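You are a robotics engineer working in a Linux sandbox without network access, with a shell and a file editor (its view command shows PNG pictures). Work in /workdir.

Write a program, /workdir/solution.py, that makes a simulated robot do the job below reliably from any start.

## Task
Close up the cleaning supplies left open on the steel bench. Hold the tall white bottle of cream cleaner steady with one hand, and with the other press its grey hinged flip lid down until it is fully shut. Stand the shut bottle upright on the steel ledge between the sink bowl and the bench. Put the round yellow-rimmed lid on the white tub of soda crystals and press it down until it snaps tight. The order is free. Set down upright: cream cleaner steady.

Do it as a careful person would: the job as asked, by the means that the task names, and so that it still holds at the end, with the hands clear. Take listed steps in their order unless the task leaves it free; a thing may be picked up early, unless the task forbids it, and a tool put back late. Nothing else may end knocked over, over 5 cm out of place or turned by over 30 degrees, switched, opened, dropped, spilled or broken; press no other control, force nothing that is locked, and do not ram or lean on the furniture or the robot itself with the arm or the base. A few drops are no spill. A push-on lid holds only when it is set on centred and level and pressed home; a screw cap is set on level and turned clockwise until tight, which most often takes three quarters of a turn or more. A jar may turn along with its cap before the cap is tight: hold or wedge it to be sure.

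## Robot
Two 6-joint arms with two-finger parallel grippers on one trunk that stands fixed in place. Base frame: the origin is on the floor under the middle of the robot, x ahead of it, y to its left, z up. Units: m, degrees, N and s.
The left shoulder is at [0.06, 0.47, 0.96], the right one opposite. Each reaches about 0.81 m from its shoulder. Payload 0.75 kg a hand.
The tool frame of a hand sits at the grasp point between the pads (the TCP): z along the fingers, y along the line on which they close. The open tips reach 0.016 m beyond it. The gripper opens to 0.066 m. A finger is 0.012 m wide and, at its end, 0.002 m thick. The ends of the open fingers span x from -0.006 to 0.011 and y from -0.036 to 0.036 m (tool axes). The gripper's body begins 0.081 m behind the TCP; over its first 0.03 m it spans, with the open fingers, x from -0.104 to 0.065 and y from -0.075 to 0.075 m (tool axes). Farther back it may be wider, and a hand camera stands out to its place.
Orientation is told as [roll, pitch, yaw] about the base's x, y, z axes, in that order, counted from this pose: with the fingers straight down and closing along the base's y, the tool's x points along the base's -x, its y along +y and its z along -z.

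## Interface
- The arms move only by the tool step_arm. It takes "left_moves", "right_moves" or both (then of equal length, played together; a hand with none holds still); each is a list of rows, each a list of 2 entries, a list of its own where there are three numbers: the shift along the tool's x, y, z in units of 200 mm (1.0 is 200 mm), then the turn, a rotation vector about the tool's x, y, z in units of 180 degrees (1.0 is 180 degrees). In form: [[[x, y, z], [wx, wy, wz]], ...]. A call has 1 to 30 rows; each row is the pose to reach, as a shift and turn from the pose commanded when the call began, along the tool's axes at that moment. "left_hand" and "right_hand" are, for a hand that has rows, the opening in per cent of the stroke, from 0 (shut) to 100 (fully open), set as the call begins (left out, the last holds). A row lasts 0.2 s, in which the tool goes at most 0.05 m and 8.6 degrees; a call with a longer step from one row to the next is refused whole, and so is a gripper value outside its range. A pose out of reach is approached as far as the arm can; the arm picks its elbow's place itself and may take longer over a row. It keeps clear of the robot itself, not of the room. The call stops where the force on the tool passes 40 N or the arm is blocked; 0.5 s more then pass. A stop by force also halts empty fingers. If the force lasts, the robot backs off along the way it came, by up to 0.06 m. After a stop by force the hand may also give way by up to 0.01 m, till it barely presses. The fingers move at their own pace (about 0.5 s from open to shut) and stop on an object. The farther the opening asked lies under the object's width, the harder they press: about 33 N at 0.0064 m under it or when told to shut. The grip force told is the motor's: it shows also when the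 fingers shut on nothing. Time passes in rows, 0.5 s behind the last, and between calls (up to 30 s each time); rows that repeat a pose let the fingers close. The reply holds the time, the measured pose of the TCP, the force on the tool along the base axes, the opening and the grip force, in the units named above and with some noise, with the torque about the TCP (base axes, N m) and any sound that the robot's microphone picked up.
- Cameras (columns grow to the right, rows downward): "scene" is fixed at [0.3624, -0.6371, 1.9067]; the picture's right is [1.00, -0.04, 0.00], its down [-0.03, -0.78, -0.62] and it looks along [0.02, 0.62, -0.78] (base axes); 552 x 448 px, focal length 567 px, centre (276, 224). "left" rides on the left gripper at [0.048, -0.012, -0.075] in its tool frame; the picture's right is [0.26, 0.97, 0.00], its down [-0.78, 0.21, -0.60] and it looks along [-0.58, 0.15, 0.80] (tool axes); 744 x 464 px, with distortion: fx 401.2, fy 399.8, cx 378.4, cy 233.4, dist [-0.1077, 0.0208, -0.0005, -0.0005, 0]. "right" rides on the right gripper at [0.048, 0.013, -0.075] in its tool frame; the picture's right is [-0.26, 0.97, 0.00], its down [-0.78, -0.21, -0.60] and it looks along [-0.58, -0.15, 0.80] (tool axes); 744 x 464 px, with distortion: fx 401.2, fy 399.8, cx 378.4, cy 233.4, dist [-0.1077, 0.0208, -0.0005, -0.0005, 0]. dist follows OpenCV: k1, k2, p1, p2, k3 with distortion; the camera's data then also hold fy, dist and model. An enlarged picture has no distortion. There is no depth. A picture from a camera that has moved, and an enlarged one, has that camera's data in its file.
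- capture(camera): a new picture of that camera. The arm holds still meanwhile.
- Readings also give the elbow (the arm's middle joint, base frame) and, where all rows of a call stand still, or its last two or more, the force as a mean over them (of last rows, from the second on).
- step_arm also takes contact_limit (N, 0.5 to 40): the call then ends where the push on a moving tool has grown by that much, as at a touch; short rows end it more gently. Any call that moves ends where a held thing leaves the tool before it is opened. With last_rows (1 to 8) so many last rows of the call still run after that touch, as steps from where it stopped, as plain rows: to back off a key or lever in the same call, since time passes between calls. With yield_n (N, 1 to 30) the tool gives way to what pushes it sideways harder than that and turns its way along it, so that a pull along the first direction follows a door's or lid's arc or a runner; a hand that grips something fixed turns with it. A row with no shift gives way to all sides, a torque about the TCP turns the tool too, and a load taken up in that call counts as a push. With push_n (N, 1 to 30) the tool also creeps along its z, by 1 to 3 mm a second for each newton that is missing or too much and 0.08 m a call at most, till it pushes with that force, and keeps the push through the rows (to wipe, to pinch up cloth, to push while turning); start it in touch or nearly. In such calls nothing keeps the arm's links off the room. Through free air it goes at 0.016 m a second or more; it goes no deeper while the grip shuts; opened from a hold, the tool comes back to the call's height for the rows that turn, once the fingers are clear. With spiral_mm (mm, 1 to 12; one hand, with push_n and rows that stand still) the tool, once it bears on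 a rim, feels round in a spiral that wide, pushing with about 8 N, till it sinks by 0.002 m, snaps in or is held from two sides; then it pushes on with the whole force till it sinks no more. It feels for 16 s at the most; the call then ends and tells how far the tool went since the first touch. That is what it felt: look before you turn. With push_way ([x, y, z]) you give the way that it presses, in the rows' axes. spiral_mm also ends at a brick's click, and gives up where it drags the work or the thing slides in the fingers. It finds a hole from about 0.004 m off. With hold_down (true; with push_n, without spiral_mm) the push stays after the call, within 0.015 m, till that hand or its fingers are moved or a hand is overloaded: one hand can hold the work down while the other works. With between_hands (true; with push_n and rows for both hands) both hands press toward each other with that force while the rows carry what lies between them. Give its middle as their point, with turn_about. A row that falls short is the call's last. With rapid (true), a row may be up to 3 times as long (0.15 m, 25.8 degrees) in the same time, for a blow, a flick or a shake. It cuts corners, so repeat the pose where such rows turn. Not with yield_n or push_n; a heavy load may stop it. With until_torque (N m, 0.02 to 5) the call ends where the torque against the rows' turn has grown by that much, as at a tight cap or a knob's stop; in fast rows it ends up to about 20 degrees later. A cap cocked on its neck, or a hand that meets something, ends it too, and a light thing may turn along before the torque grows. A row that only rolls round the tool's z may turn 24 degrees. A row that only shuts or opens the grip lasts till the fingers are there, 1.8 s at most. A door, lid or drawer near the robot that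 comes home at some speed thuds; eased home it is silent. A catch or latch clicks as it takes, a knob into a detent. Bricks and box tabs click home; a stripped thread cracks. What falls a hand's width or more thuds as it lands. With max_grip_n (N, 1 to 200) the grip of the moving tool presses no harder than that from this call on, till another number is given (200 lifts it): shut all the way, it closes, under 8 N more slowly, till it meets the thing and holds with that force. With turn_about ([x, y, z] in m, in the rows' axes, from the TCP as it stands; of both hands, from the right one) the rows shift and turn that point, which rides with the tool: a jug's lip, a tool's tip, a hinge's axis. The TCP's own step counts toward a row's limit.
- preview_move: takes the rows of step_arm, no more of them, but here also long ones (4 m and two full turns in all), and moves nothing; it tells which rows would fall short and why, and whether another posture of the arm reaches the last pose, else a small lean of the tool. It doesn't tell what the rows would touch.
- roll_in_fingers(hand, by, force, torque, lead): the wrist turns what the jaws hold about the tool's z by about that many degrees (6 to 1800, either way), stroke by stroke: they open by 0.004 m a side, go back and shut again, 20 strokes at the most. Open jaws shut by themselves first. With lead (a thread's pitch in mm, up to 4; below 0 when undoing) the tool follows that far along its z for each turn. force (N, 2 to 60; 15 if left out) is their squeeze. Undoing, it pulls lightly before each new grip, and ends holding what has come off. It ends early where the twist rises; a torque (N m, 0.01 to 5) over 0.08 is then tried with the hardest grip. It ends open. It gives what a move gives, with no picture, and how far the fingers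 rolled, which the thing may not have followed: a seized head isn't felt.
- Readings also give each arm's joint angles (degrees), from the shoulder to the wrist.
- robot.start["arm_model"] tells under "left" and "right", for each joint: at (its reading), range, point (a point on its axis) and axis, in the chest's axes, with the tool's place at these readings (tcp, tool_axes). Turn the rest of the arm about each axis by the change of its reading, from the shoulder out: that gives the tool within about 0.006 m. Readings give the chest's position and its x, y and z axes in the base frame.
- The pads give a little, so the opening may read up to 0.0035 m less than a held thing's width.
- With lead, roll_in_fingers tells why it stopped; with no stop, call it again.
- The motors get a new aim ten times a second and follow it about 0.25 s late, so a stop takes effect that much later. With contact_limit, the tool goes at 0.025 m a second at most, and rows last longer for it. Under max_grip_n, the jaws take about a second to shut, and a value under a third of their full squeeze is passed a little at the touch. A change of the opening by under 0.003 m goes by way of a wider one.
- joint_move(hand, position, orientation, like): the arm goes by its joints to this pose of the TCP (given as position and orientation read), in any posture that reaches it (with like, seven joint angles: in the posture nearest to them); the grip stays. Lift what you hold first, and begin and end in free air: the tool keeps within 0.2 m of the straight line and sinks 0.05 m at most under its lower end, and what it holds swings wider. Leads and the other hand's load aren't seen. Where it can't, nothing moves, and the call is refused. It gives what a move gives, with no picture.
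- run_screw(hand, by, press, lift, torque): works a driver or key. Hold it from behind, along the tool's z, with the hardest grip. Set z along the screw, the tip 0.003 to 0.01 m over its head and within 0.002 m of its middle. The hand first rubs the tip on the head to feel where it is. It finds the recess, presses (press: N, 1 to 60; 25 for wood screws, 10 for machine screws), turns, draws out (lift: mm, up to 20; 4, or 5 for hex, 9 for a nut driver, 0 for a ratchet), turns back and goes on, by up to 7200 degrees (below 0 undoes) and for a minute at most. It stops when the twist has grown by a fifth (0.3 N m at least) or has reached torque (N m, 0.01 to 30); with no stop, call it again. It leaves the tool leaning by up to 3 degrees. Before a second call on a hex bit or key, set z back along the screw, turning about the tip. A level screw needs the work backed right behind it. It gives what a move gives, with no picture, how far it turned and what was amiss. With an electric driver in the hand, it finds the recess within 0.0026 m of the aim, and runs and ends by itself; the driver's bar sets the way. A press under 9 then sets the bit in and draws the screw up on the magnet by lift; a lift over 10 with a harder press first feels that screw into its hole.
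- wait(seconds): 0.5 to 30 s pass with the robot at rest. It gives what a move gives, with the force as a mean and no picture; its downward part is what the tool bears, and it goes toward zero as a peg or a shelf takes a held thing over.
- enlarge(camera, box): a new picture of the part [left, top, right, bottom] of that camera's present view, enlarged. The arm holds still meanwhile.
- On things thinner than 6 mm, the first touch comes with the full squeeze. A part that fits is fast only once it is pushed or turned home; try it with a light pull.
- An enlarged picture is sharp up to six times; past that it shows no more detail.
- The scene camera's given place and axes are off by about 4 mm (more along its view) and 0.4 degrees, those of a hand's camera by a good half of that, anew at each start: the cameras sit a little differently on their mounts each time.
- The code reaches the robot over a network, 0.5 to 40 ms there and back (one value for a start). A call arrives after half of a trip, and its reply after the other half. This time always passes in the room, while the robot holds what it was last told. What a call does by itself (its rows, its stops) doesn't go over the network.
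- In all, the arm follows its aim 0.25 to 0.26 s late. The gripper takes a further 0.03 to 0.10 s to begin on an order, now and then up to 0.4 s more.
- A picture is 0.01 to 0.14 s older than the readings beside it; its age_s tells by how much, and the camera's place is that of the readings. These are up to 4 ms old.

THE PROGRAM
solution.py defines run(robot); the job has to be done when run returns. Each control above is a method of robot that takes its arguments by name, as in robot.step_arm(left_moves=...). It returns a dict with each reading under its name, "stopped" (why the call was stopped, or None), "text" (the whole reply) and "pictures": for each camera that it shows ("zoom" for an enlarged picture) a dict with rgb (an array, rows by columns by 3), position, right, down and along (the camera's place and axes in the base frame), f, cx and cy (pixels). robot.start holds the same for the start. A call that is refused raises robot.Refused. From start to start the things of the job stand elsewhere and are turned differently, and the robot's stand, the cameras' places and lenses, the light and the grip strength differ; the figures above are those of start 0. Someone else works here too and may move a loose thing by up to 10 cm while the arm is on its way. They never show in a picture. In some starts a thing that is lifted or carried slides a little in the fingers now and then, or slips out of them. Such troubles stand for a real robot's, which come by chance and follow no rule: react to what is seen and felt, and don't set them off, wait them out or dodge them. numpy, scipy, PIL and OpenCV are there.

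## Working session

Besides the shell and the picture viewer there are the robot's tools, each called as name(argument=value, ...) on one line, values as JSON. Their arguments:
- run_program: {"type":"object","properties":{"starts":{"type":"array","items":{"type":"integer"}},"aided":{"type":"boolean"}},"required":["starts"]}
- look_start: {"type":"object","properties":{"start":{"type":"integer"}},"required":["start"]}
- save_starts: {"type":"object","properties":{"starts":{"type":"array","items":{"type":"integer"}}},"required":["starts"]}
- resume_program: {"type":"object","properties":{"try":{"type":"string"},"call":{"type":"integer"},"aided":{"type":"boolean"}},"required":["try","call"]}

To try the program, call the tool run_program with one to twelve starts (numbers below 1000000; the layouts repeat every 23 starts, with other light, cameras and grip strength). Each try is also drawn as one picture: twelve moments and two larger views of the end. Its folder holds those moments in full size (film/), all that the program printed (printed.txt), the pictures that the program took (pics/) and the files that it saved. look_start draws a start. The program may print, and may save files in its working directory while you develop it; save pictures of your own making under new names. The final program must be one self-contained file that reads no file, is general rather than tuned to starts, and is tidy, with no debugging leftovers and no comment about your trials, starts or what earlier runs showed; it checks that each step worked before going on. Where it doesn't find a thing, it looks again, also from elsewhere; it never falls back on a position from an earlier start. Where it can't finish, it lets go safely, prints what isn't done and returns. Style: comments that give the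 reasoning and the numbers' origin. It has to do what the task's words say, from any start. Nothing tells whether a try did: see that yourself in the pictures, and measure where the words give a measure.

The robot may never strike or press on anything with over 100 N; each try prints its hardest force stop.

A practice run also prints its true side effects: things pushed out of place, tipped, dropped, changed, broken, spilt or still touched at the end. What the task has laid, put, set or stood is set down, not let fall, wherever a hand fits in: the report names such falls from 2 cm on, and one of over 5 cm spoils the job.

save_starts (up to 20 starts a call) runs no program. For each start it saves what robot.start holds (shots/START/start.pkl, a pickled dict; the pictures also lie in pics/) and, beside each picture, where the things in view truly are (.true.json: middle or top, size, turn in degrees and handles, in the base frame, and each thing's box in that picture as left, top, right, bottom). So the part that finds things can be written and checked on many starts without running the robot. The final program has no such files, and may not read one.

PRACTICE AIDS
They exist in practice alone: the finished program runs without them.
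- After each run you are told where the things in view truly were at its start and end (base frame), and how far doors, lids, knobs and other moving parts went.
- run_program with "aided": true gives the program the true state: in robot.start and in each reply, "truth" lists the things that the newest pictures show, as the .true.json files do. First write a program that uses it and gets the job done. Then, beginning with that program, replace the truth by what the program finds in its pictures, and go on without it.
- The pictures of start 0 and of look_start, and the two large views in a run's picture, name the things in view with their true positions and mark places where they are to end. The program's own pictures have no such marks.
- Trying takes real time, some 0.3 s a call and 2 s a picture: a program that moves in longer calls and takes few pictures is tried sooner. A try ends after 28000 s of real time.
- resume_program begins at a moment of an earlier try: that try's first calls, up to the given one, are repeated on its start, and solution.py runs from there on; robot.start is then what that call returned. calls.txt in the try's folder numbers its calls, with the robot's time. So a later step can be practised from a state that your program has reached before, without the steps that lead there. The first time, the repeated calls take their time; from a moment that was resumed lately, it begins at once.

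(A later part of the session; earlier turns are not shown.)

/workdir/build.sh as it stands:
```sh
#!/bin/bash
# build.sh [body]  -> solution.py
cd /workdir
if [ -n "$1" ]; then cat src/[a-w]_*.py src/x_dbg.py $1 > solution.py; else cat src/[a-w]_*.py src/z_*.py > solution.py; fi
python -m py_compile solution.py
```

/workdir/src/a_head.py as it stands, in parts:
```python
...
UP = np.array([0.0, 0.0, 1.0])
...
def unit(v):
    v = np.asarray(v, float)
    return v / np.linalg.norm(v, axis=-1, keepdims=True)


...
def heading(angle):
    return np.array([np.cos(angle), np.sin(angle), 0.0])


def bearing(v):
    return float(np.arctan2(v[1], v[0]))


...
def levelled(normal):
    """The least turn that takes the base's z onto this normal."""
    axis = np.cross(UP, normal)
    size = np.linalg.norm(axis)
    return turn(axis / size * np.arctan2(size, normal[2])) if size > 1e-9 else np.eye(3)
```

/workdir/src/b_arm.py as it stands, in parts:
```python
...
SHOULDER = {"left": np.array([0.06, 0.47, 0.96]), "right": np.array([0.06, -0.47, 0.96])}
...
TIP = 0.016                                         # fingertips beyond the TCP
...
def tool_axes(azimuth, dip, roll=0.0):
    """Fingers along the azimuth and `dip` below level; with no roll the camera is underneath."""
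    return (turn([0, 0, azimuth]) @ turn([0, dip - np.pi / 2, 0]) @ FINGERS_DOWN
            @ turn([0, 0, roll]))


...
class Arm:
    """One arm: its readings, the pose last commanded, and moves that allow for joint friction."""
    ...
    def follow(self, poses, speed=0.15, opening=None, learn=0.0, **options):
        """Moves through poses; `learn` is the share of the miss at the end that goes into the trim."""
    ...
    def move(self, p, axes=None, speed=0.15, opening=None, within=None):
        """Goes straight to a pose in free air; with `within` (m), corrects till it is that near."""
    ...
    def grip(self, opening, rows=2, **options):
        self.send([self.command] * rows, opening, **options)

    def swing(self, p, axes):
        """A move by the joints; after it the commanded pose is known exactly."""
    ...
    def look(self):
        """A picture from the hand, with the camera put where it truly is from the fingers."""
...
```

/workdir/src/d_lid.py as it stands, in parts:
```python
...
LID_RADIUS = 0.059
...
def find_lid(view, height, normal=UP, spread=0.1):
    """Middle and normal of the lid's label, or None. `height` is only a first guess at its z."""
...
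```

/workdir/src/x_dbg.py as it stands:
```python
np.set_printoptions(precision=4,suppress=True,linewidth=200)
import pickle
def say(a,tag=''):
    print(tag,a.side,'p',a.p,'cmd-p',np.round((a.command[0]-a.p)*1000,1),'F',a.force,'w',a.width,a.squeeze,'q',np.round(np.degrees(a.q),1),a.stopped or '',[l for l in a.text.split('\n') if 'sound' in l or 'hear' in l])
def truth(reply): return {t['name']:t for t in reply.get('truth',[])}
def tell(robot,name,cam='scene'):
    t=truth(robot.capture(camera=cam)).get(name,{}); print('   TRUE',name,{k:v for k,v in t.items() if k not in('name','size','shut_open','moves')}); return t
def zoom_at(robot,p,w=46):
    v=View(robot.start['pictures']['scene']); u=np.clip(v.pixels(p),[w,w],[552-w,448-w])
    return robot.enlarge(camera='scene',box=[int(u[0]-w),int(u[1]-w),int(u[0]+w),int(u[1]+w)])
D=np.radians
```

View /workdir/start0/pics/000_scene.png

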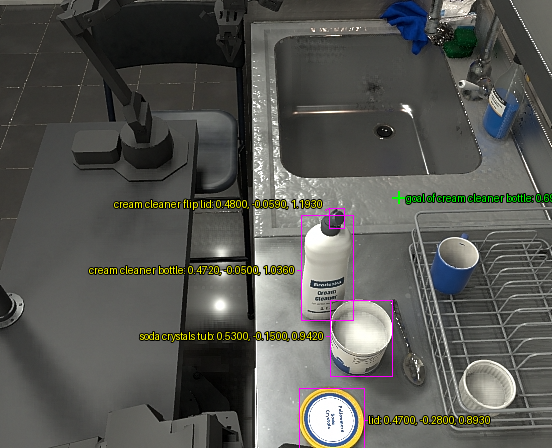

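```bash
cd /workdir; cat tools/geo.py tools/list.py tools/mont.py; python tools/list.py 2>&1 | head -30; ls runs/013_start0 runs/013_start0/pics runs/012_start0/pics; cat runs/013_start0/printed.txt | cut -c1-220 | head -50
```

```text
import numpy as np, cv2, json, pickle
from PIL import Image
from scipy.spatial.transform import Rotation as Rot
def load(png):
    c=json.load(open(png[:-4]+'.json'))
    for k in ('position','right','down','along'): c[k]=np.array(c[k],float)
    c['rgb']=np.array(Image.open(png).convert('RGB'))
    return c
def proj(c,P):
    P=np.atleast_2d(P).astype(float)
    d=P-c['position']
    z=d@c['along']; x=d@c['right']/z; y=d@c['down']/z
    if 'dist' in c and c['dist'] is not None:
        k1,k2,p1,p2,k3=c['dist']; r2=x*x+y*y
        s=1+k1*r2+k2*r2*r2+k3*r2**3
        x,y=x*s+2*p1*x*y+p2*(r2+2*x*x), y*s+p1*(r2+2*y*y)+2*p2*x*y
    return np.stack([c['cx']+c['f']*x,c['cy']+c.get('fy',c['f'])*y],1)
def ray(c,uv):
    uv=np.atleast_2d(uv).astype(float)
    x=(uv[:,0]-c['cx'])/c['f']; y=(uv[:,1]-c['cy'])/c.get('fy',c['f'])
    if 'dist' in c and c['dist'] is not None:
        k1,k2,p1,p2,k3=c['dist']; x0,y0=x.copy(),y.copy()
        for _ in range(15):
            r2=x*x+y*y; s=1+k1*r2+k2*r2*r2+k3*r2**3
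            x,y=(x0-2*p1*x*y-p2*(r2+2*x*x))/s,(y0-p1*(r2+2*y*y)-2*p2*x*y)/s
    return x[:,None]*c['right']+y[:,None]*c['down']+c['along']
def onz(c,uv,z):
    d=ray(c,uv); return c['position']+d*((z-c['position'][2])/d[:,2])[:,None]
def circle(cen,r,n=72):
    a=np.linspace(0,2*np.pi,n,endpoint=False)
    return np.array(cen)+np.stack([r*np.cos(a),r*np.sin(a),0*a],1)
def truth(s):
    d={}
    for c in ['scene','left','right']:
        d.update({x['name']:x for x in json.load(open(f'/workdir/shots/{s}/pics/000_{c}.true.json'))['things']})
    return d
def topview(c,z,x0,x1,y0,y1,res=0.001):
    xs=np.arange(x1,x0,-res); ys=np.arange(y1,y0,-res)
    X,Y=np.meshgrid(xs,ys,indexing='ij')
    uv=proj(c,np.stack([X.ravel(),Y.ravel(),np.full(X.size,z)],1)).astype(np.float32)
    return cv2.remap(c['rgb'],uv[:,0].reshape(X.shape),uv[:,1].reshape(X.shape),cv2.INTER_LINEAR)
import json,pickle,numpy as np,sys
for s in range(40):
    d={}
    for c in ['scene','left','right']:
        t=json.load(open(f'shots/{s}/pics/000_{c}.true.json'))['things']
        d.update({x['name']:x for x in t})
    b=d['cream cleaner bottle'];f=d['cream cleaner flip lid'];tub=d['soda crystals tub'];l=d.get('lid',{});le=d.get('sink ledge',{})
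    st=pickle.load(open(f'shots/{s}/start.pkl','rb'))
    ax=f['axis']
    print(s,'B',b['centre'],b['yaw'],'F',f['now'],round(np.degrees(np.arctan2(ax[1],ax[0]))),'T',tub['centre'][:2],'L',l.get('centre'),'LE',le.get('top'),np.round(st['pictures']['scene']['position'],2),st['pictures']['scene']['f'],st['pictures']['scene']['rgb'].shape,st['left_position'],st['right_position'])
import sys
from PIL import Image, ImageDraw
# usage: mont.py out cols scale files...
out,cols,sc=sys.argv[1],int(sys.argv[2]),float(sys.argv[3])
fs=sys.argv[4:]
ims=[Image.open(f).convert('RGB') for f in fs]
w=int(max(i.width for i in ims)*sc);h=int(max(i.height for i in ims)*sc)
rows=(len(ims)+cols-1)//cols
W=Image.new('RGB',(w*cols,h*rows))
d=ImageDraw.Draw(W)
for k,i in enumerate(ims):
    W.paste(i.resize((int(i.width*sc),int(i.height*sc)),Image.LANCZOS),((k%cols)*w,(k//cols)*h))
    d.text(((k%cols)*w+3,(k//cols)*h+3),'/'.join(fs[k].split('/')[-3::2]),fill=(255,255,0))
W.save(out)
0 B [0.472, -0.05, 1.036] -175.0 F 50.0 43 T [0.53, -0.15] L [0.47, -0.28, 0.893] LE [0.69, 0.245, 0.88] [ 0.36 -0.64  1.91] 567.0 (448, 552, 3) [0.3004, 0.4702, 1.1585] [0.3003, -0.4694, 1.1587]
1 B [0.36, 0.032, 1.036] 147.0 F 50.0 5 T [0.389, -0.103] L [0.37, -0.28, 0.893] LE [0.59, 0.245, 0.88] [ 0.23 -0.57  1.89] 531.8 (448, 552, 3) [0.3, 0.4704, 1.1581] [0.3004, -0.4704, 1.1581]
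2 B [0.441, 0.019, 1.036] -128.0 F 50.0 90 T [0.349, -0.135] L [0.42, -0.28, 0.893] LE [0.64, 0.245, 0.88] [0.09 0.66 1.76] 447.9 (448, 552, 3) [0.3006, 0.4704, 1.158] [0.3004, -0.4705, 1.1588]
3 B [0.416, 0.089, 1.036] -179.0 F 50.0 39 T [0.37, -0.062] L [0.37, -0.23, 0.893] LE [0.59, 0.295, 0.88] [ 0.15 -0.47  1.94] 519.8 (448, 552, 3) [0.3, 0.4698, 1.1585] [0.3005, -0.4702, 1.1582]
4 B [0.4, 0.021, 1.036] -22.0 F 50.0 -164 T [0.359, -0.134] L [0.37, -0.28, 0.893] LE [0.59, 0.245, 0.88] [0.26 0.59 1.88] 553.7 (448, 552, 3) [0.3006, 0.4701, 1.1579] [0.3005, -0.4698, 1.1582]
5 B [0.396, 0.068, 1.036] -71.0 F 50.0 147 T [0.413, -0.092] L [0.47, -0.23, 0.893] LE [0.69, 0.295, 0.88] [0.21 0.58 1.91] 508.4 (448, 552, 3) [0.3006, 0.4702, 1.1579] [0.3008, -0.47, 1.1585]
6 B [0.417, -0.013, 1.036] 132.0 F 50.0 -10 T [0.395, -0.143] L [0.42, -0.33, 0.893] LE [0.64, 0.195, 0.88] [ 0.11 -0.39  1.95] 535.8 (448, 552, 3) [0.3005, 0.4696, 1.1581] [0.3006, -0.4701, 1.1582]
7 B [0.485, 0.039, 1.036] 76.0 F 50.0 -66 T [0.512, -0.161] L [0.47, -0.33, 0.893] LE [0.69, 0.195, 0.88] [ 0.17 -0.95  2.03] 615.4 (448, 552, 3) [0.3004, 0.4704, 1.1585] [0.3004, -0.4702, 1.1583]
8 B [0.526, 0.044, 1.036] -58.0 F 50.0 160 T [0.464, -0.12] L [0.47, -0.28, 0.893] LE [0.69, 0.245, 0.88] [0.43 0.71 1.86] 530.9 (448, 552, 3) [0.3006, 0.4697, 1.1577] [0.3003, -0.4702, 1.1581]
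9 B [0.401, 0.096, 1.036] 52.0 F 50.0 -89 T [0.411, -0.128] L [0.42, -0.28, 0.893] LE [0.64, 0.245, 0.88] [0.08 0.85 2.07] 615.4 (448, 552, 3) [0.3008, 0.4701, 1.1575] [0.3004, -0.4703, 1.1587]
10 B [0.488, 0.036, 1.036] -82.0 F 50.0 136 T [0.444, -0.114] L [0.42, -0.28, 0.893] LE [0.64, 0.245, 0.88] [ 0.27 -0.65  1.84] 520.6 (448, 552, 3) [0.3004, 0.4702, 1.1578] [0.3006, -0.4706, 1.1579]
11 B [0.401, 0.042, 1.036] -23.0 F 50.0 -166 T [0.46, -0.155] L [0.47, -0.33, 0.893] LE [0.69, 0.195, 0.88] [0.53 0.63 1.92] 615.4 (448, 552, 3) [0.3004, 0.47, 1.1581] [0.3007, -0.4704, 1.1584]
12 B [0.275, -0.08, 1.036] 152.0 F 50.0 10 T [0.418, -0.121] L [0.37, -0.28, 0.893] LE None [ 0.53 -0.74  1.82] 538.6 (448, 552, 3) [0.3, 0.4706, 1.1584] [0.3008, -0.4701, 1.1585]
13 B [0.419, 0.114, 1.036] 131.0 F 50.0 -12 T [0.372, -0.075] L [0.37, -0.23, 0.893] LE [0.59, 0.295, 0.88] [0.04 0.4  1.92] 546.1 (448, 552, 3) [0.3004, 0.4706, 1.1577] [0.3005, -0.4702, 1.1583]
14 B [0.348, 0.087, 1.036] 91.0 F 50.0 -51 T [0.471, -0.056] L [0.42, -0.28, 0.893] LE [0.64, 0.245, 0.88] [ 0.5  -0.65  1.9 ] 527.5 (448, 552, 3) [0.3002, 0.4695, 1.1588] [0.3008, -0.4697, 1.1583]
15 B [0.389, 0.092, 1.036] -158.0 F 50.0 60 T [0.352, -0.087] L [0.42, -0.23, 0.893] LE [0.64, 0.295, 0.88] [0.17 0.52 1.94] 543.8 (448, 552, 3) [0.3004, 0.4706, 1.1576] [0.3003, -0.4701, 1.1582]
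16 B [0.404, 0.059, 1.036] 3.0 F 50.0 -139 T [0.39, -0.053] L [0.37, -0.23, 0.893] LE [0.59, 0.295, 0.88] [ 0.29 -0.68  1.83] 551.3 (448, 552, 3) [0.3007, 0.4705, 1.1578] [0.3005, -0.4701, 1.1585]
17 B [0.432, -0.069, 1.036] 80.0 F 50.0 -62 T [0.471, -0.201] L [0.47, -0.33, 0.893] LE [0.69, 0.195, 0.88] [-0.01 -0.39  1.87] 589.9 (448, 552, 3) [0.3001, 0.4698, 1.1584] [0.3003, -0.4704, 1.1589]
18 B [0.49, 0.076, 1.036] -2.0 F 50.0 -144 T [0.362, -0.144] L [0.37, -0.28, 0.893] LE [0.59, 0.245, 0.88] [-0.13  0.61  2.14] 615.4 (448, 552, 3) [0.3004, 0.4703, 1.1579] [0.3007, -0.4701, 1.1587]
19 B [0.513, 0.085, 1.036] 54.0 F 50.0 -88 T [0.387, -0.108] L [0.42, -0.28, 0.893] LE [0.64, 0.245, 0.88] [0.3  0.59 1.91] 516.8 (448, 552, 3) [0.3001, 0.4707, 1.1578] [0.3004, -0.4698, 1.1581]
20 B [0.375, -0.027, 1.036] -87.0 F 50.0 131 T [0.48, -0.08] L [0.42, -0.23, 0.893] LE [0.64, 0.295, 0.88] [0.27 0.91 2.12] 615.4 (448, 552, 3) [0.3004, 0.4696, 1.1576] [0.3001, -0.4702, 1.159]
21 B [0.35, -0.001, 1.036] -113.0 F 50.0 104 T [0.422, -0.179] L [0.42, -0.33, 0.893] LE [0.64, 0.195, 0.88] [0.2  0.47 1.95] 532.1 (448, 552, 3) [0.3003, 0.4701, 1.158] [0.3006, -0.4702, 1.1584]
22 B [0.533, 0.014, 1.036] -171.0 F 50.0 47 T [0.393, -0.126] L [0.42, -0.33, 0.893] LE None [ 0.19 -0.46  1.96] 484.9 (448, 552, 3) [0.3002, 0.4702, 1.1583] [0.3008, -0.4703, 1.1584]
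23 B [0.472, -0.05, 1.036] -175.0 F 50.0 43 T [0.53, -0.15] L [0.47, -0.28, 0.893] LE [0.69, 0.245, 0.88] [ 0.19 -0.45  1.97] 572.5 (448, 552, 3) [0.3005, 0.4703, 1.1583] [0.3005, -0.4696, 1.1587]
24 B [0.36, 0.032, 1.036] 147.0 F 50.0 5 T [0.389, -0.103] L [0.37, -0.28, 0.893] LE [0.59, 0.245, 0.88] [ 0.28 -0.63  1.85] 523.0 (448, 552, 3) [0.3001, 0.4703, 1.158] [0.3003, -0.4706, 1.1581]
25 B [0.441, 0.019, 1.036] -128.0 F 50.0 90 T [0.349, -0.135] L [0.42, -0.28, 0.893] LE [0.64, 0.245, 0.88] [ 0.2  -0.62  1.85] 538.5 (448, 552, 3) [0.3006, 0.4705, 1.158] [0.3006, -0.4704, 1.1587]
26 B [0.416, 0.089, 1.036] -179.0 F 50.0 39 T [0.37, -0.062] L [0.37, -0.23, 0.893] LE [0.59, 0.295, 0.88] [-0.11  0.51  1.73] 461.9 (448, 552, 3) [0.3001, 0.4699, 1.1584] [0.3004, -0.47, 1.1582]
27 B [0.4, 0.021, 1.036] -22.0 F 50.0 -164 T [0.359, -0.134] L [0.37, -0.28, 0.893] LE [0.59, 0.245, 0.88] [ 0.32 -0.76  1.72] 501.3 (448, 552, 3) [0.3005, 0.47, 1.1578] [0.3003, -0.4698, 1.1584]
28 B [0.396, 0.068, 1.036] -71.0 F 50.0 147 T [0.413, -0.092] L [0.47, -0.23, 0.893] LE [0.69, 0.295, 0.88] [ 0.42 -0.61  1.95] 593.0 (448, 552, 3) [0.3006, 0.4702, 1.158] [0.3008, -0.4698, 1.1584]
29 B [0.417, -0.013, 1.036] 132.0 F 50.0 -10 T [0.395, -0.143] L [0.42, -0.33, 0.893] LE None [-0.07 -0.52  1.74] 494.1 (448, 552, 3) [0.3003, 0.4697, 1.1581] [0.3005, -0.4699, 1.1581]
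runs/012_start0/pics:
000_left.json
000_left.png
000_right.json
000_right.png
000_scene.json
000_scene.png
002_right.json
002_right.png
003_right.json
003_right.png
010_right.json
010_right.png
013_right.json
013_right.png
015_right.json
015_right.png
017_right.json
017_right.png
019_right.json
019_right.png
021_right.json
021_right.png
023_right.json
023_right.png

runs/013_start0:
calls.txt
film
film.png
pics
printed.txt
solution.py

runs/013_start0/pics:
000_left.json
000_left.png
000_right.json
000_right.png
000_scene.json
000_scene.png
002_left.json
002_left.png
005_left.json
005_left.png
008_right.json
008_right.png
013_right.json
013_right.png
019_left.json
019_left.png
020_right.json
020_right.png
022_left.json
022_left.png
023_right.json
023_right.png
024_scene.json
024_scene.png
025_zoom.json
025_zoom.png
C [ 0.472 -0.05   1.159] hinge -47.72631099390623
look left p [0.3981 0.0461 1.1904] cmd-p [-0.6 -2.   8.6] F [-6.9 10.  -4.2] w 0.0657 0.0 q [-51.4   1.8  82.5   0.   34.8  -0.1]  []
mount [ 0.0042  0.0016 -0.007 ]
near left p [ 0.4365 -0.0039  1.1691] cmd-p [-2.9  6.8 26.7] F [-1.9  1.3 -8.8] w 0.0657 0.1 q [-51.6  13.9  71.1   0.2  33.    0.4]  []
look right p [ 0.3883 -0.1378  1.1975] cmd-p [-0.3  2.1  1.5] F [ 0.  -0.9  6.5] w 0.0661 0.0 q [ 45.2 -12.5  97.2   0.5  34.   -0.4]  []
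mount [-0.0004 -0.0008  0.0033]
near right p [ 0.4298 -0.0933  1.1783] cmd-p [-6.9 -3.9 26.8] F [ 3.2  2.9 -8.3] w 0.0661 0.0 q [45.6 -1.5 89.4 -0.1 30.2  0.1]  []
at left p [ 0.4744 -0.0521  1.1591] cmd-p [-8.5  6.5 38.9] F [ 5.2 -6.4 -4. ] w 0.0657 0.1 q [-51.6  28.5  50.6   0.   38.7   0.2]  []
grip left p [ 0.4726 -0.0519  1.1636] cmd-p [-6.7  6.3 34.4] F [ 1.6 -2.3  0.1] w 0.0307 32.9 q [-51.7  28.2  50.4   0.1  38.9  -0.2]  []
   TRUE cream cleaner bottle {'centre': [0.474, -0.047, 1.036], 'yaw': -174.0, 'tilt': 1, 'foot_top_z': [0.888, 1.185]}
```

```bash
cd /workdir; awk '/^def run/,0' runs/012_start0/solution.py; cut -c1-200 runs/012_start1/printed.txt | head -60
```

```text
def run(robot):
    T=truth(robot.start); L=np.array(T['lid']['centre']); edge=L[0]-0.135
    a=Arm(robot,'right')
    az=bearing(L-SHOULDER['right']); u=heading(az)
    a.swing(L-0.08*u+[0,0,0.1],tool_axes(az,D(90)))
    v=a.look(); a.mount=mount_shift(v,a.p,a.axes); print('mount',a.mount)
    c,n,k=find_lid(a.look(),0.895); print(c,n,k)
    def tcp(p): return p-TIP*R[:,2]-0.0033*R[:,0]
    top=np.array([c[0],c[1],0.898])
    if L[0]>0.45:
        R=tool_axes(az,D(80))
        a.move(tcp(top+0.025*UP),R,opening=0.0)
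        a.move(tcp(top+0.006*UP),R,speed=0.03,within=0.002)
        a.follow([(tcp(top-0.008*UP),R)],0.02,free=False); say(a,'press')
        for d in (0.05,0.07,0.08,0.09,0.10,0.11,0.12):
            a.follow([(tcp(top-0.008*UP-[d,0,0]),R)],0.05,free=False); say(a,'drag'); tell(robot,'lid','right')
    else:
        R=tool_axes(0,D(90))
        a.move(tcp(top+[0.075,0,0.03]),R,opening=0.04)
        a.move(tcp(top+[0.075,0,-0.006]),R,speed=0.03,within=0.001); say(a,'behind'); a.look()
        for d in (0.0,0.05,0.07,0.08,0.09,0.10,0.11):
            a.follow([(tcp(top+[0.06-d,0,-0.006]),R)],0.05,free=False); say(a,'push'); tell(robot,'lid','right')
mount [ 0.0009 -0.0017 -0.0006]
[ 0.3752 -0.2847  0.8917] [-0.0089  0.0374  0.9993] 240
behind right p [ 0.4527 -0.2854  0.9069] cmd-p [ 1.2  1.2 17.5] F [19.1  7.3 -0.8] w 0.0401 0.0 q [25.1 19.9 92.7  0.1 67.7 25. ]  []
push right p [ 0.4387 -0.2849  0.9087] cmd-p [ 1.   1.4 16.3] F [18.4  8.6 -0.2] w 0.0401 0.0 q [26.2 17.4 96.2 -0.2 66.4 26.3]  []
   TRUE lid {'centre': [0.37, -0.28, 0.893], 'yaw': -90.0, 'tilt': 0, 'foot_top_z': [0.888, 0.897]}
push right p [ 0.388  -0.2841  0.9101] cmd-p [ 1.2  1.3 13. ] F [16.5  8.5 -1.1] w 0.0401 0.0 q [ 29.6   9.6 107.4  -0.2  62.8  29.7]  []
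   TRUE lid {'centre': [0.323, -0.281, 0.893], 'yaw': -85.0, 'tilt': 0, 'foot_top_z': [0.888, 0.898]}
push right p [ 0.3688 -0.284   0.9108] cmd-p [ 0.4  1.2 11.6] F [15.7  8.2 -0.1] w 0.0401 0.0 q [ 31.2   6.6 111.3  -0.2  61.6  31.4]  []
   TRUE lid {'centre': [0.304, -0.281, 0.893], 'yaw': -84.0, 'tilt': 0, 'foot_top_z': [0.888, 0.897]}
push right p [ 0.358  -0.2842  0.9105] cmd-p [ 1.2  1.4 11.5] F [15.7  8.6  0.4] w 0.0401 0.2 q [ 32.    5.1 113.4  -0.2  61.   32.2]  []
   TRUE lid {'centre': [0.293, -0.282, 0.893], 'yaw': -83.0, 'tilt': 0, 'foot_top_z': [0.888, 0.898]}
push right p [ 0.3482 -0.285   0.911 ] cmd-p [ 0.9  2.1 10.7] F [14.6  7.9 -1.2] w 0.0401 0.0 q [ 32.8   3.6 115.4  -0.1  60.6  32.9]  []
   TRUE lid {'centre': [0.283, -0.282, 0.893], 'yaw': -83.0, 'tilt': 0, 'foot_top_z': [0.888, 0.898]}
push right p [ 0.339  -0.285   0.9108] cmd-p [ 0.1  2.1 10.5] F [14.6  8.1 -0.7] w 0.0401 0.2 q [ 33.6   2.2 117.1  -0.   60.1  33.7]  []
   TRUE lid {'centre': [0.273, -0.282, 0.893], 'yaw': -83.0, 'tilt': 0, 'foot_top_z': [0.888, 0.898]}
push right p [ 0.3294 -0.2844  0.9107] cmd-p [-0.3  1.5 10.3] F [14.   8.8 -0.6] w 0.0401 0.1 q [ 34.6   0.9 118.8  -0.1  59.6  34.8]  []
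   TRUE lid {'centre': [0.264, -0.282, 0.893], 'yaw': -82.0, 'tilt': 0, 'foot_top_z': [0.888, 0.898]}
```

View /workdir/runs/012_start1/film.png

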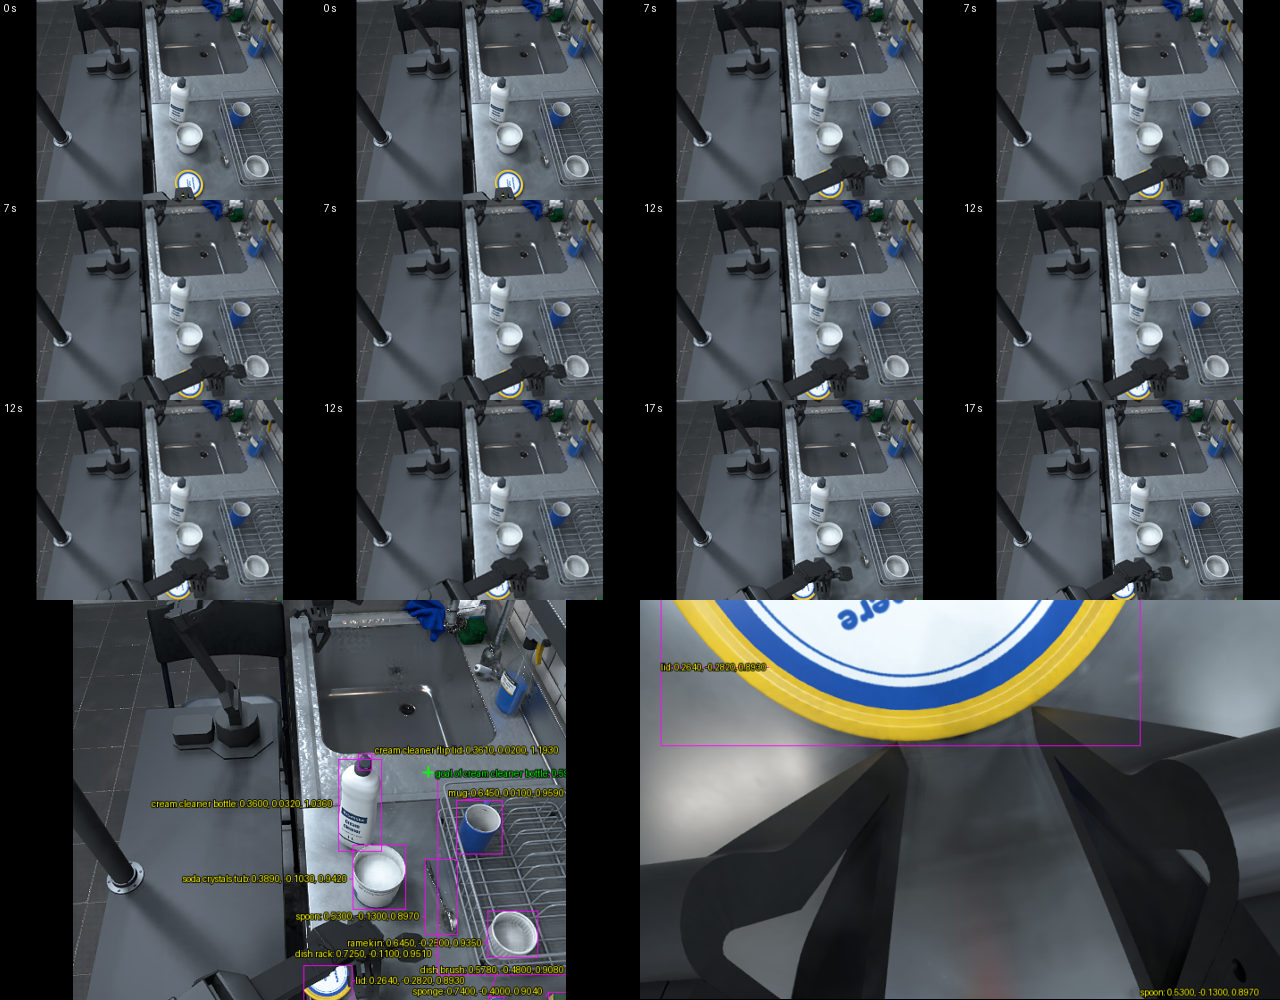

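```bash
cd /workdir; for r in 010_start1 011_start1; do echo == $r; awk '/^def run/,0' runs/$r/solution.py; cut -c1-200 runs/$r/printed.txt | tail -22; ls runs/$r/pics | grep png | tr '\n' ' '; done
```

```text
== 010_start1
def run(robot):
    T=truth(robot.start); L=np.array(T['lid']['centre']); edge=L[0]-0.125
    a=Arm(robot,'right')
    az=bearing(L-SHOULDER['right']); u=heading(az)
    a.swing(L-0.08*u+[0,0,0.1],tool_axes(az,D(90)))
    v=a.look(); a.mount=mount_shift(v,a.p,a.axes); print('mount',a.mount)
    c,n,k=find_lid(a.look(),0.895); print(c,n,k)
    R=tool_axes(az,D(80))
    def tcp(p): return p-TIP*R[:,2]-0.0033*R[:,0]
    top=np.array([c[0],c[1],0.898])
    a.move(tcp(top+0.025*UP),R,opening=0.0)
    a.move(tcp(top+0.006*UP),R,speed=0.03,within=0.002)
    a.follow([(tcp(top-0.008*UP),R)],0.02,free=False); say(a,'press')
    goal=top.copy(); goal[0]+=edge+0.059-0.032-L[0]
    a.follow([(tcp(goal-0.008*UP),R)],0.05,free=False); say(a,'drag'); tell(robot,'lid')
    a.follow([(a.p+0.04*UP,R)],0.05)
    a.move(goal-0.08*u+[0,0,0.1],tool_axes(az,D(90)),opening=0.066)
    c,n,k=find_lid(a.look(),0.895); print(c,n,k); tell(robot,'lid')
    R=tool_axes(D(-15),D(18),D(-90)); f=heading(D(-15))
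    a.move(c-0.10*f+0.12*UP,R); say(a,'turned')
    a.move(c-0.095*f+0.04*UP,R); say(a,'turned'); c,n,k=find_lid(a.look(),0.895); print(c,n,k)
    G=levelled(n); R=G@R; f=G@f
    pinch=c-0.0025*n-(LID_RADIUS-0.014)*f
    a.move(tcp(pinch-0.03*f+0.015*n),R,opening=0.036); say(a,'low'); print(find_lid(a.look(),0.895,n))
    a.move(tcp(pinch-0.03*f),R,within=0.002); say(a,'low')
    a.move(tcp(pinch),R,speed=0.04,within=0.001); say(a,'in'); a.look(); tell(robot,'lid')
    a.grip(0,5); say(a,'shut'); a.look(); tell(robot,'lid'); zoom_at(robot,c,60)
    a.follow([(a.p+0.02*n,R)],0.03); say(a,'lift'); a.look(); tell(robot,'lid')
    a.follow([(a.p+0.03*n,R)],0.03); say(a,'lift'); tell(robot,'lid')
    R=G@tool_axes(D(-15),D(0),D(-90))
    a.move(a.p+0.03*n+0.05*f,R,speed=0.06); say(a,'level'); a.look(); tell(robot,'lid'); zoom_at(robot,a.p+0.05*f,60)
press right p [ 0.3773 -0.284   0.914 ] cmd-p [-1.2 -1.  -8.7] F [ 2.   2.  25.7] w 0.0 26.0 q [ 30.3   1.9 117.6   0.1  49.7  -1. ]  []
drag right p [ 0.2845 -0.2819  0.9149] cmd-p [-6.1 -0.8 -0.5] F [13.2  6.6  9.5] w 0.0 25.9 q [ 41.4 -12.1 133.4  -2.9  46.9  11.7]  []
   TRUE lid {'centre': [0.284, -0.276, 0.893], 'yaw': -92.0, 'tilt': 0, 'foot_top_z': [0.888, 0.898]}
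[ 0.2902 -0.2813  0.8921] [-0.0153  0.0343  0.9993] 240
   TRUE lid {'centre': [0.283, -0.276, 0.893], 'yaw': -91.0, 'tilt': 0, 'foot_top_z': [0.888, 0.897]}
turned right p [ 0.192  -0.2539  1.0108] cmd-p [ 0.3 -1.   1.2] F [0.7 3.2 5. ] w 0.0661 0.0 q [100.9  -4.1 133.4 -59.4  97.   45.3]  []
turned right p [ 0.1984 -0.256   0.9335] cmd-p [ 1.9 -1.6 -1.5] F [-3.7  4.2  6.9] w 0.0661 0.1 q [ 99.8   8.8 138.5 -59.9  87.5  60.5]  []
[ 0.2904 -0.2648  0.9024] [-0.0252 -0.0117  0.9996] 183
low right p [ 0.2028 -0.2381  0.9176] cmd-p [1.8 5.  0.5] F [ -0.9 -11.7   5.5] w 0.0363 0.0 q [ 98.5  14.4 135.5 -61.8  86.2  63.8]  []
(array([ 0.2952, -0.2634,  0.9012]), array([-0.0269, -0.0169,  0.9995]), 83)
low right p [ 0.2046 -0.239   0.903 ] cmd-p [ 2.4 -1.6 -1.2] F [-2.4  4.3  6. ] w 0.0363 0.2 q [ 98.2  17.6 135.6 -62.3  85.   66.5]  []
Traceback (most recent call last):
  File "solution.py", line 445, in run
    a.move(tcp(pinch),R,speed=0.04,within=0.001); say(a,'in'); a.look(); tell(robot,'lid')
    ~~~~~~^^^^^^^^^^^^^^^^^^^^^^^^^^^^^^^^^^^^^^
  File "solution.py", line 204, in move
    raise Trouble(f"the {self.side} arm was stopped: {self.stopped}")
<run_path>.Trouble: the right arm was stopped: stopped in row 1 (right hand): the force on the tool passed its limit at 40 N (the readings are from after the stop); the commanded pose is now the measu
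000_left.png 000_right.png 000_scene.png 002_right.png 003_right.png 009_scene.png 012_right.png 013_scene.png 017_right.png 019_right.png == 011_start1
def run(robot):
    T=truth(robot.start); L=np.array(T['lid']['centre']); edge=L[0]-0.135
    a=Arm(robot,'right')
    az=bearing(L-SHOULDER['right']); u=heading(az)
    a.swing(L-0.08*u+[0,0,0.1],tool_axes(az,D(90)))
    v=a.look(); a.mount=mount_shift(v,a.p,a.axes); print('mount',a.mount)
    c,n,k=find_lid(a.look(),0.895); print(c,n,k)
    R=tool_axes(az,D(80))
    def tcp(p): return p-TIP*R[:,2]-0.0033*R[:,0]
    top=np.array([c[0],c[1],0.898])
    a.move(tcp(top+0.025*UP),R,opening=0.0)
    a.move(tcp(top+0.006*UP),R,speed=0.03,within=0.002)
    a.follow([(tcp(top-0.008*UP),R)],0.02,free=False); say(a,'press')
    goal=top.copy(); goal[0]+=edge+0.059-0.032-L[0]-0.010
    a.follow([(tcp(goal-0.008*UP),R)],0.05,free=False); say(a,'drag'); tell(robot,'lid')
    a.follow([(a.p+0.04*UP,R)],0.05)
    a.move(goal-0.08*u+[0,0,0.1],tool_axes(az,D(90)),opening=0.066)
    c,n,k=find_lid(a.look(),0.895); print(c,n,k); tell(robot,'lid')
    R=tool_axes(D(-15),D(18),D(-90)); f=heading(D(-15))
    a.move(c-0.10*f+0.12*UP,R); say(a,'turned')
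    a.move(c-0.095*f+0.04*UP,R); say(a,'turned'); c,n,k=find_lid(a.look(),0.895); print(c,n,k)
    G=levelled(n); R=G@R; f=G@f
    pinch=c-0.0025*n-(LID_RADIUS-0.014)*f
    a.move(tcp(pinch-0.03*f+0.015*n),R,opening=0.036); say(a,'low'); print(find_lid(a.look(),0.895,n))
    a.move(tcp(pinch-0.03*f),R,within=0.002); say(a,'low')
    a.move(tcp(pinch),R,speed=0.04); say(a,"in"); a.look(); tell(robot,'lid')
    a.grip(0,5); say(a,'shut'); a.look(); tell(robot,'lid'); zoom_at(robot,c,60)
    a.follow([(a.p+0.02*n,R)],0.03); say(a,'lift'); a.look(); tell(robot,'lid')
    a.follow([(a.p+0.03*n,R)],0.03); say(a,'lift'); tell(robot,'lid')
    R=G@tool_axes(D(-15),D(0),D(-90))
    a.move(a.p+0.03*n+0.05*f,R,speed=0.06); say(a,'level'); a.look(); tell(robot,'lid'); zoom_at(robot,a.p+0.05*f,60)
[ 0.3751 -0.2847  0.8913] [-0.0088  0.0374  0.9993] 240
press right p [ 0.378  -0.2852  0.914 ] cmd-p [-2.1 -0.9 -8.4] F [ 0.6  1.7 27.1] w 0.0 25.9 q [ 30.1   1.9 117.6   0.1  49.8  -1.4]  []
drag right p [ 0.2618 -0.2824  0.9151] cmd-p [-4.3 -1.2 -0.2] F [13.7  9.7  5.1] w 0.0 26.0 q [ 44.8 -15.3 136.3  -3.6  47.4  15.4]  []
   TRUE lid {'centre': [0.284, -0.277, 0.893], 'yaw': -91.0, 'tilt': 0, 'foot_top_z': [0.888, 0.898]}
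[ 0.2912 -0.2818  0.8928] [-0.0182  0.0322  0.9993] 240
   TRUE lid {'centre': [0.283, -0.277, 0.893], 'yaw': -91.0, 'tilt': 0, 'foot_top_z': [0.888, 0.897]}
turned right p [ 0.1947 -0.257   1.0112] cmd-p [0.3 0.1 1.3] F [0.7 2.8 5.8] w 0.0662 0.1 q [100.2  -4.6 133.7 -59.3  96.9  44.9]  []
turned right p [ 0.1992 -0.2557  0.9321] cmd-p [ 1.6 -1.1  0.7] F [-3.   4.5  6. ] w 0.0662 0.1 q [ 99.6   9.2 138.5 -60.2  87.4  60.8]  []
[ 0.29   -0.2654  0.9026] [-0.0247 -0.0113  0.9996] 177
low right p [ 0.203  -0.2365  0.919 ] cmd-p [0.8 3.5 1.8] F [ -0.4 -11.9   5.3] w 0.0358 0.1 q [ 98.5  14.4 135.2 -62.   86.5  63.4]  []
(array([ 0.2953, -0.2645,  0.9014]), array([-0.0303, -0.0169,  0.9994]), 84)
low right p [ 0.2039 -0.2397  0.9042] cmd-p [ 1.4 -1.6 -0.5] F [-2.1  5.1  6.2] w 0.0358 0.0 q [ 98.4  17.3 135.8 -62.2  85.2  66.3]  []
in right p [ 0.2282 -0.2463  0.901 ] cmd-p [ 5.5 -1.1  6.4] F [-16.2  11.3  -4.8] w 0.0358 0.0 q [ 93.5  16.8 137.8 -66.6  82.3  66.2]  []
   TRUE lid {'centre': [0.283, -0.277, 0.893], 'yaw': -91.0, 'tilt': 0, 'foot_top_z': [0.888, 0.897]}
shut right p [ 0.2252 -0.246   0.8999] cmd-p [ 8.5 -1.4  7.5] F [-24.4   7.   -1.5] w 0.0129 32.9 q [ 94.1  16.4 138.  -66.1  81.7  65.5]  []
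   TRUE lid {'centre': [0.281, -0.277, 0.893], 'yaw': -91.0, 'tilt': 1, 'foot_top_z': [0.888, 0.899]}
lift right p [ 0.2259 -0.2464  0.9213] cmd-p [-0.3  3.4  7.3] F [  1.   -4.3 -10.1] w 0.0092 32.6 q [ 94.1  12.8 137.7 -65.9  84.4  63.1]  []
   TRUE lid {'centre': [0.283, -0.277, 0.903], 'yaw': -91.0, 'tilt': 11, 'foot_top_z': [0.885, 0.921]}
lift right p [ 0.2253 -0.2475  0.9491] cmd-p [-0.5  3.1  9.7] F [  1.8  -1.  -11. ] w 0.0082 32.8 q [ 94.1   7.1 137.1 -65.1  86.8  57.4]  []
   TRUE lid {'centre': [0.28, -0.277, 0.923], 'yaw': -92.0, 'tilt': 19, 'foot_top_z': [0.896, 0.951]}
level right p [ 0.2771 -0.2627  0.9829] cmd-p [-0.2 -2.1  1.1] F [-0.9  5.   5.3] w 0.0082 33.3 q [ 84.6  11.8 139.9 -81.8  96.2  63.1]  []
   TRUE lid {'centre': [0.336, -0.295, 0.978], 'yaw': -92.0, 'tilt': 0, 'foot_top_z': [0.973, 0.983]}
000_left.png 000_right.png 000_scene.png 002_right.png 003_right.png 011_scene.png 014_right.png 015_scene.png 019_right.png 021_right.png 024_right.png 025_scene.png 028_right.png 029_scene.png 030_zoom.png 032_right.png 033_scene.png 035_scene.png 037_right.png 038_scene.png 039_zoom.png 
```

```bash
cd /workdir; cat > /tmp/pick.py <<'EOF'
def tip_at(p,R): return p-TIP*R[:,2]-0.0033*R[:,0]
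def pick(robot,a,L):
    edge=L[0]-0.135
    az=bearing(L-SHOULDER['right']); u=heading(az)
    a.swing(L-0.08*u+[0,0,0.1],tool_axes(az,D(90)))
    c,n,k=find_lid(a.look(),0.895); print(c,n,k)
    top=np.array([c[0],c[1],0.898])
    R=tool_axes(0,D(90))
    a.move(tip_at(top+[0.075,0,0.03],R),R,opening=0.04)
    a.move(tip_at(top+[0.075,0,-0.006],R),R,speed=0.03,within=0.001); say(a,'behind')
    a.follow([(tip_at(top+[0.06-0.108,0,-0.006],R),R)],0.05); say(a,'push'); tell(robot,'lid','right')
    a.move(a.p+[0.01,0,0.04],R)
    goal=top-[0.108,0,0]
    a.move(goal-0.03*u+[0,0,0.12],tool_axes(az,D(90)),opening=0.066)
    c,n,k=find_lid(a.look(),0.895); print(c,n,k)
    R=tool_axes(D(-15),D(18),D(-90)); f=heading(D(-15))
    a.move(c-0.10*f+0.12*UP,R); say(a,'turned')
    a.move(c-0.095*f+0.04*UP,R); say(a,'turned'); c,n,k=find_lid(a.look(),0.895); print(c,n,k)
    G=levelled(n); R=G@R; f=G@f
    pinch=c-0.0025*n-(LID_RADIUS-0.012)*f
    a.move(tip_at(pinch-0.03*f+0.015*n,R),R,opening=0.036); say(a,'low'); print(find_lid(a.look(),0.895,n))
    a.move(tip_at(pinch-0.03*f,R),R,within=0.002); say(a,'low')
    a.move(tip_at(pinch,R),R,speed=0.04); say(a,"in"); print(find_lid(a.look(),0.895,n)); tell(robot,'lid')
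    a.grip(0,5); say(a,'shut'); tell(robot,'lid')
    a.follow([(a.p+0.06*n,R)],0.04); say(a,'lift'); tell(robot,'lid')
    R=G@tool_axes(D(-15),D(0),D(-90))
    a.move(np.array([a.p[0]+0.03,a.p[1],1.04]),R,speed=0.08); say(a,'level'); tell(robot,'lid')
    r=find_lid(a.look(),a.p[2],R@tool_axes(D(-15),0,D(-90)).T@UP,0.3); print(r, r and 1000*a.axes.T@(r[0]-a.p))
    return R
EOF
cat /tmp/pick.py > /tmp/body.py; cat >> /tmp/body.py <<'EOF'
def run(robot):
    T=truth(robot.start); L=np.array(T['lid']['centre']); U=np.array(T['soda crystals tub']['centre'])
    a=Arm(robot,'right'); R=pick(robot,a,L); f=unit(R[:,2]*[1,1,0])
    for h in (0.04,0.02,0.02):
        l=np.array(tell(robot,'lid')['centre'])
        goal=np.array([U[0],U[1],0.995+h])-0.012*f
        a.move(a.p+goal-l,R,speed=0.08,within=0.001); say(a,'over')
    print(T['soda crystals tub'],T['lid'])
    tell(robot,'lid'); zoom_at(robot,U+0.05*UP,50); a.look()
EOF
./build.sh /tmp/body.py
```

```text
(no output)
```

run_program(starts=[1], aided=true)

```text
start 1: the program ran to its end; ended at 37 s after 39 calls; force stops 0; side effects: tub with lid/cap is still touched; picture: runs/019_start1/film.png
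truly, at the start (base frame, m): cream cleaner bottle middle [0.36, 0.032, 1.036], turned 147.0 degrees; cream cleaner flip lid middle [0.361, 0.02, 1.193], turned to 50.0 degrees (shut 0.0, open 165.0); sink ledge top [0.59, 0.245, 0.88], turned -90.0 degrees; soda crystals tub middle [0.389, -0.103, 0.942], turned 105.0 degrees; lid middle [0.37, -0.28, 0.893], turned -90.0 degrees; dish brush middle [0.578, -0.48, 0.908], turned 86.0 degrees; teaspoon middle [0.53, -0.585, 0.895], turned -88.0 degrees
truly, at the end (base frame, m): cream cleaner bottle middle [0.36, 0.032, 1.036], turned 147.0 degrees; cream cleaner flip lid middle [0.361, 0.02, 1.193], turned to 50.0 degrees (shut 0.0, open 165.0); sink ledge top [0.59, 0.245, 0.88], turned -90.0 degrees; soda crystals tub middle [0.389, -0.103, 0.942], turned 105.0 degrees; lid middle [0.377, -0.099, 1.015], turned -83.0 degrees; spoon middle [0.53, -0.13, 0.897], turned -86.0 degrees; mug middle [0.645, 0.01, 0.959], turned 60.0 degrees; ramekin middle [0.645, -0.25, 0.935], turned -90.0 degrees; dish rack middle [0.725, -0.11, 0.951], turned -90.0 degrees
truly, parts that move: cream cleaner flip lid turns from 0 (shut) to 165 (open) degrees: 50 at the start, 50 to 50 on the way, 50 at the end; glasswasher start button slides from 0 (shut) to 2 (open) mm: -0 at the start, -0 to -0 on the way, -0 at the end; glasswasher program dial turns from 0 (shut) to 240 (open) degrees: 0 at the start, 0 to 0 on the way, 0 at the end
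 []
[ 0.2729 -0.2704  0.902 ] [-0.0242 -0.0129  0.9996] 195
low right p [ 0.183  -0.2435  0.9179] cmd-p [1.2 5.6 0.1] F [  1.3 -11.4   3.8] w 0.0361 0.1 q [102.8  14.  136.  -58.4  87.8  64.7]  []
(array([ 0.2778, -0.2687,  0.9007]), array([-0.0275, -0.0194,  0.9994]), 84)
low right p [ 0.1845 -0.2418  0.9032] cmd-p [ 0.5  4.1 -0.5] F [  1.7 -11.2   5.7] w 0.0361 0.1 q [102.2  17.2 135.5 -58.5  86.3  67.2]  []
in right p [ 0.2133 -0.2495  0.9042] cmd-p [ 1.5 -0.1  5.6] F [ -3.7  12.7 -10.2] w 0.0361 0.0 q [ 96.7  15.6 138.4 -63.8  83.4  67.6]  []
None
   TRUE lid {'centre': [0.265, -0.282, 0.893], 'yaw': -82.0, 'tilt': 0, 'foot_top_z': [0.888, 0.897]}
shut right p [ 0.2137 -0.2495  0.9046] cmd-p [ 1.1 -0.1  5.2] F [-3.4 11.  -0.1] w 0.0115 32.7 q [ 96.7  15.6 138.5 -64.   83.4  67.8]  []
   TRUE lid {'centre': [0.267, -0.282, 0.895], 'yaw': -82.0, 'tilt': 2, 'foot_top_z': [0.887, 0.903]}
lift right p [ 0.2123 -0.2495  0.964 ] cmd-p [-1.3  2.3  8.9] F [  1.3  -2.2 -11.5] w 0.0071 32.7 q [ 96.9   4.1 136.8 -62.9  89.6  55.2]  []
   TRUE lid {'centre': [0.261, -0.28, 0.938], 'yaw': -84.0, 'tilt': 20, 'foot_top_z': [0.906, 0.97]}
level right p [ 0.2426 -0.2486  1.0408] cmd-p [ 0.6 -1.1  9.3] F [-1.   0.9 -9.5] w 0.0071 33.0 q [ 92.2   1.9 135.4 -77.9 102.2  49.8]  []
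   TRUE lid {'centre': [0.296, -0.28, 1.031], 'yaw': -83.0, 'tilt': 3, 'foot_top_z': [1.022, 1.041]}
None None
   TRUE lid {'centre': [0.297, -0.28, 1.032], 'yaw': -83.0, 'tilt': 3, 'foot_top_z': [1.022, 1.041]}
over right p [ 0.3228 -0.0685  1.0432] cmd-p [-1.2 -0.1 24.5] F [ 1.3  2.1 -7.1] w 0.0067 33.5 q [ 81.2  29.5  91.1 -87.9  95.8  31.4]  []
   TRUE lid {'centre': [0.379, -0.097, 1.028], 'yaw': -83.0, 'tilt': 8, 'foot_top_z': [1.012, 1.044]}
over right p [ 0.3209 -0.0712  1.0311] cmd-p [-1.4 -2.  19.1] F [ 2.2 15.9 -4. ] w 0.0067 33.4 q [ 81.4  30.4  92.3 -87.5  96.1  34. ]  []
   TRUE lid {'centre': [0.377, -0.101, 1.015], 'yaw': -83.0, 'tilt': 9, 'foot_top_z': [0.998, 1.032]}
over right p [ 0.3214 -0.0698  1.0302] cmd-p [-2.1 -3.5 21. ] F [ 4.  20.3 -6.6] w 0.0067 33.0 q [ 81.4  30.8  91.7 -87.5  96.2  33.3]  []
{'name': 'soda crystals tub', 'centre': [0.389, -0.103, 0.942], 'size': [0.11, 0.11, 0.107], 'yaw': 105.0, 'tilt': 0, 'foot_top_z': [0.888, 0.995]} {'name': 'lid', 'centre': [0.37, -0.28, 0.893], 'size': [0.118, 0.118, 0.01], 'yaw': -90.0, 'tilt': 0, 'foot_top_z': [0.888, 0.897]}
   TRUE lid {'centre': [0.377, -0.099, 1.015], 'yaw': -83.0, 'tilt': 9, 'foot_top_z': [0.998, 1.031]}
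```

```bash
cd /workdir; ls runs/019_start1/pics | grep png | tr '\n' ' '; tail -5 runs/019_start1/calls.txt | cut -c1-150; python tools/mont.py view/m.png 2 0.85 runs/019_start1/pics/0{18,21,28,38,39}_*.png 2>&1 | tail -1
```

```text
000_left.png 000_right.png 000_scene.png 002_right.png 008_right.png 012_right.png 016_right.png 018_right.png 021_right.png 023_scene.png 025_scene.png 027_scene.png 029_scene.png 030_right.png 031_scene.png 034_scene.png 038_scene.png 041_scene.png 042_zoom.png 043_right.png 35 36.1 s step_arm
36 36.8 s step_arm
37 36.9 s capture
38 36.9 s enlarge
39 36.9 s capture
FileNotFoundError: [Errno 2] No such file or directory: 'runs/019_start1/pics/028_*.png'
```

```bash
cd /workdir; python tools/mont.py view/m.png 2 0.85 runs/019_start1/pics/0{16,18,21,30,42,43}_*.png 2>&1 | tail -1
```

```text
(no output)
```

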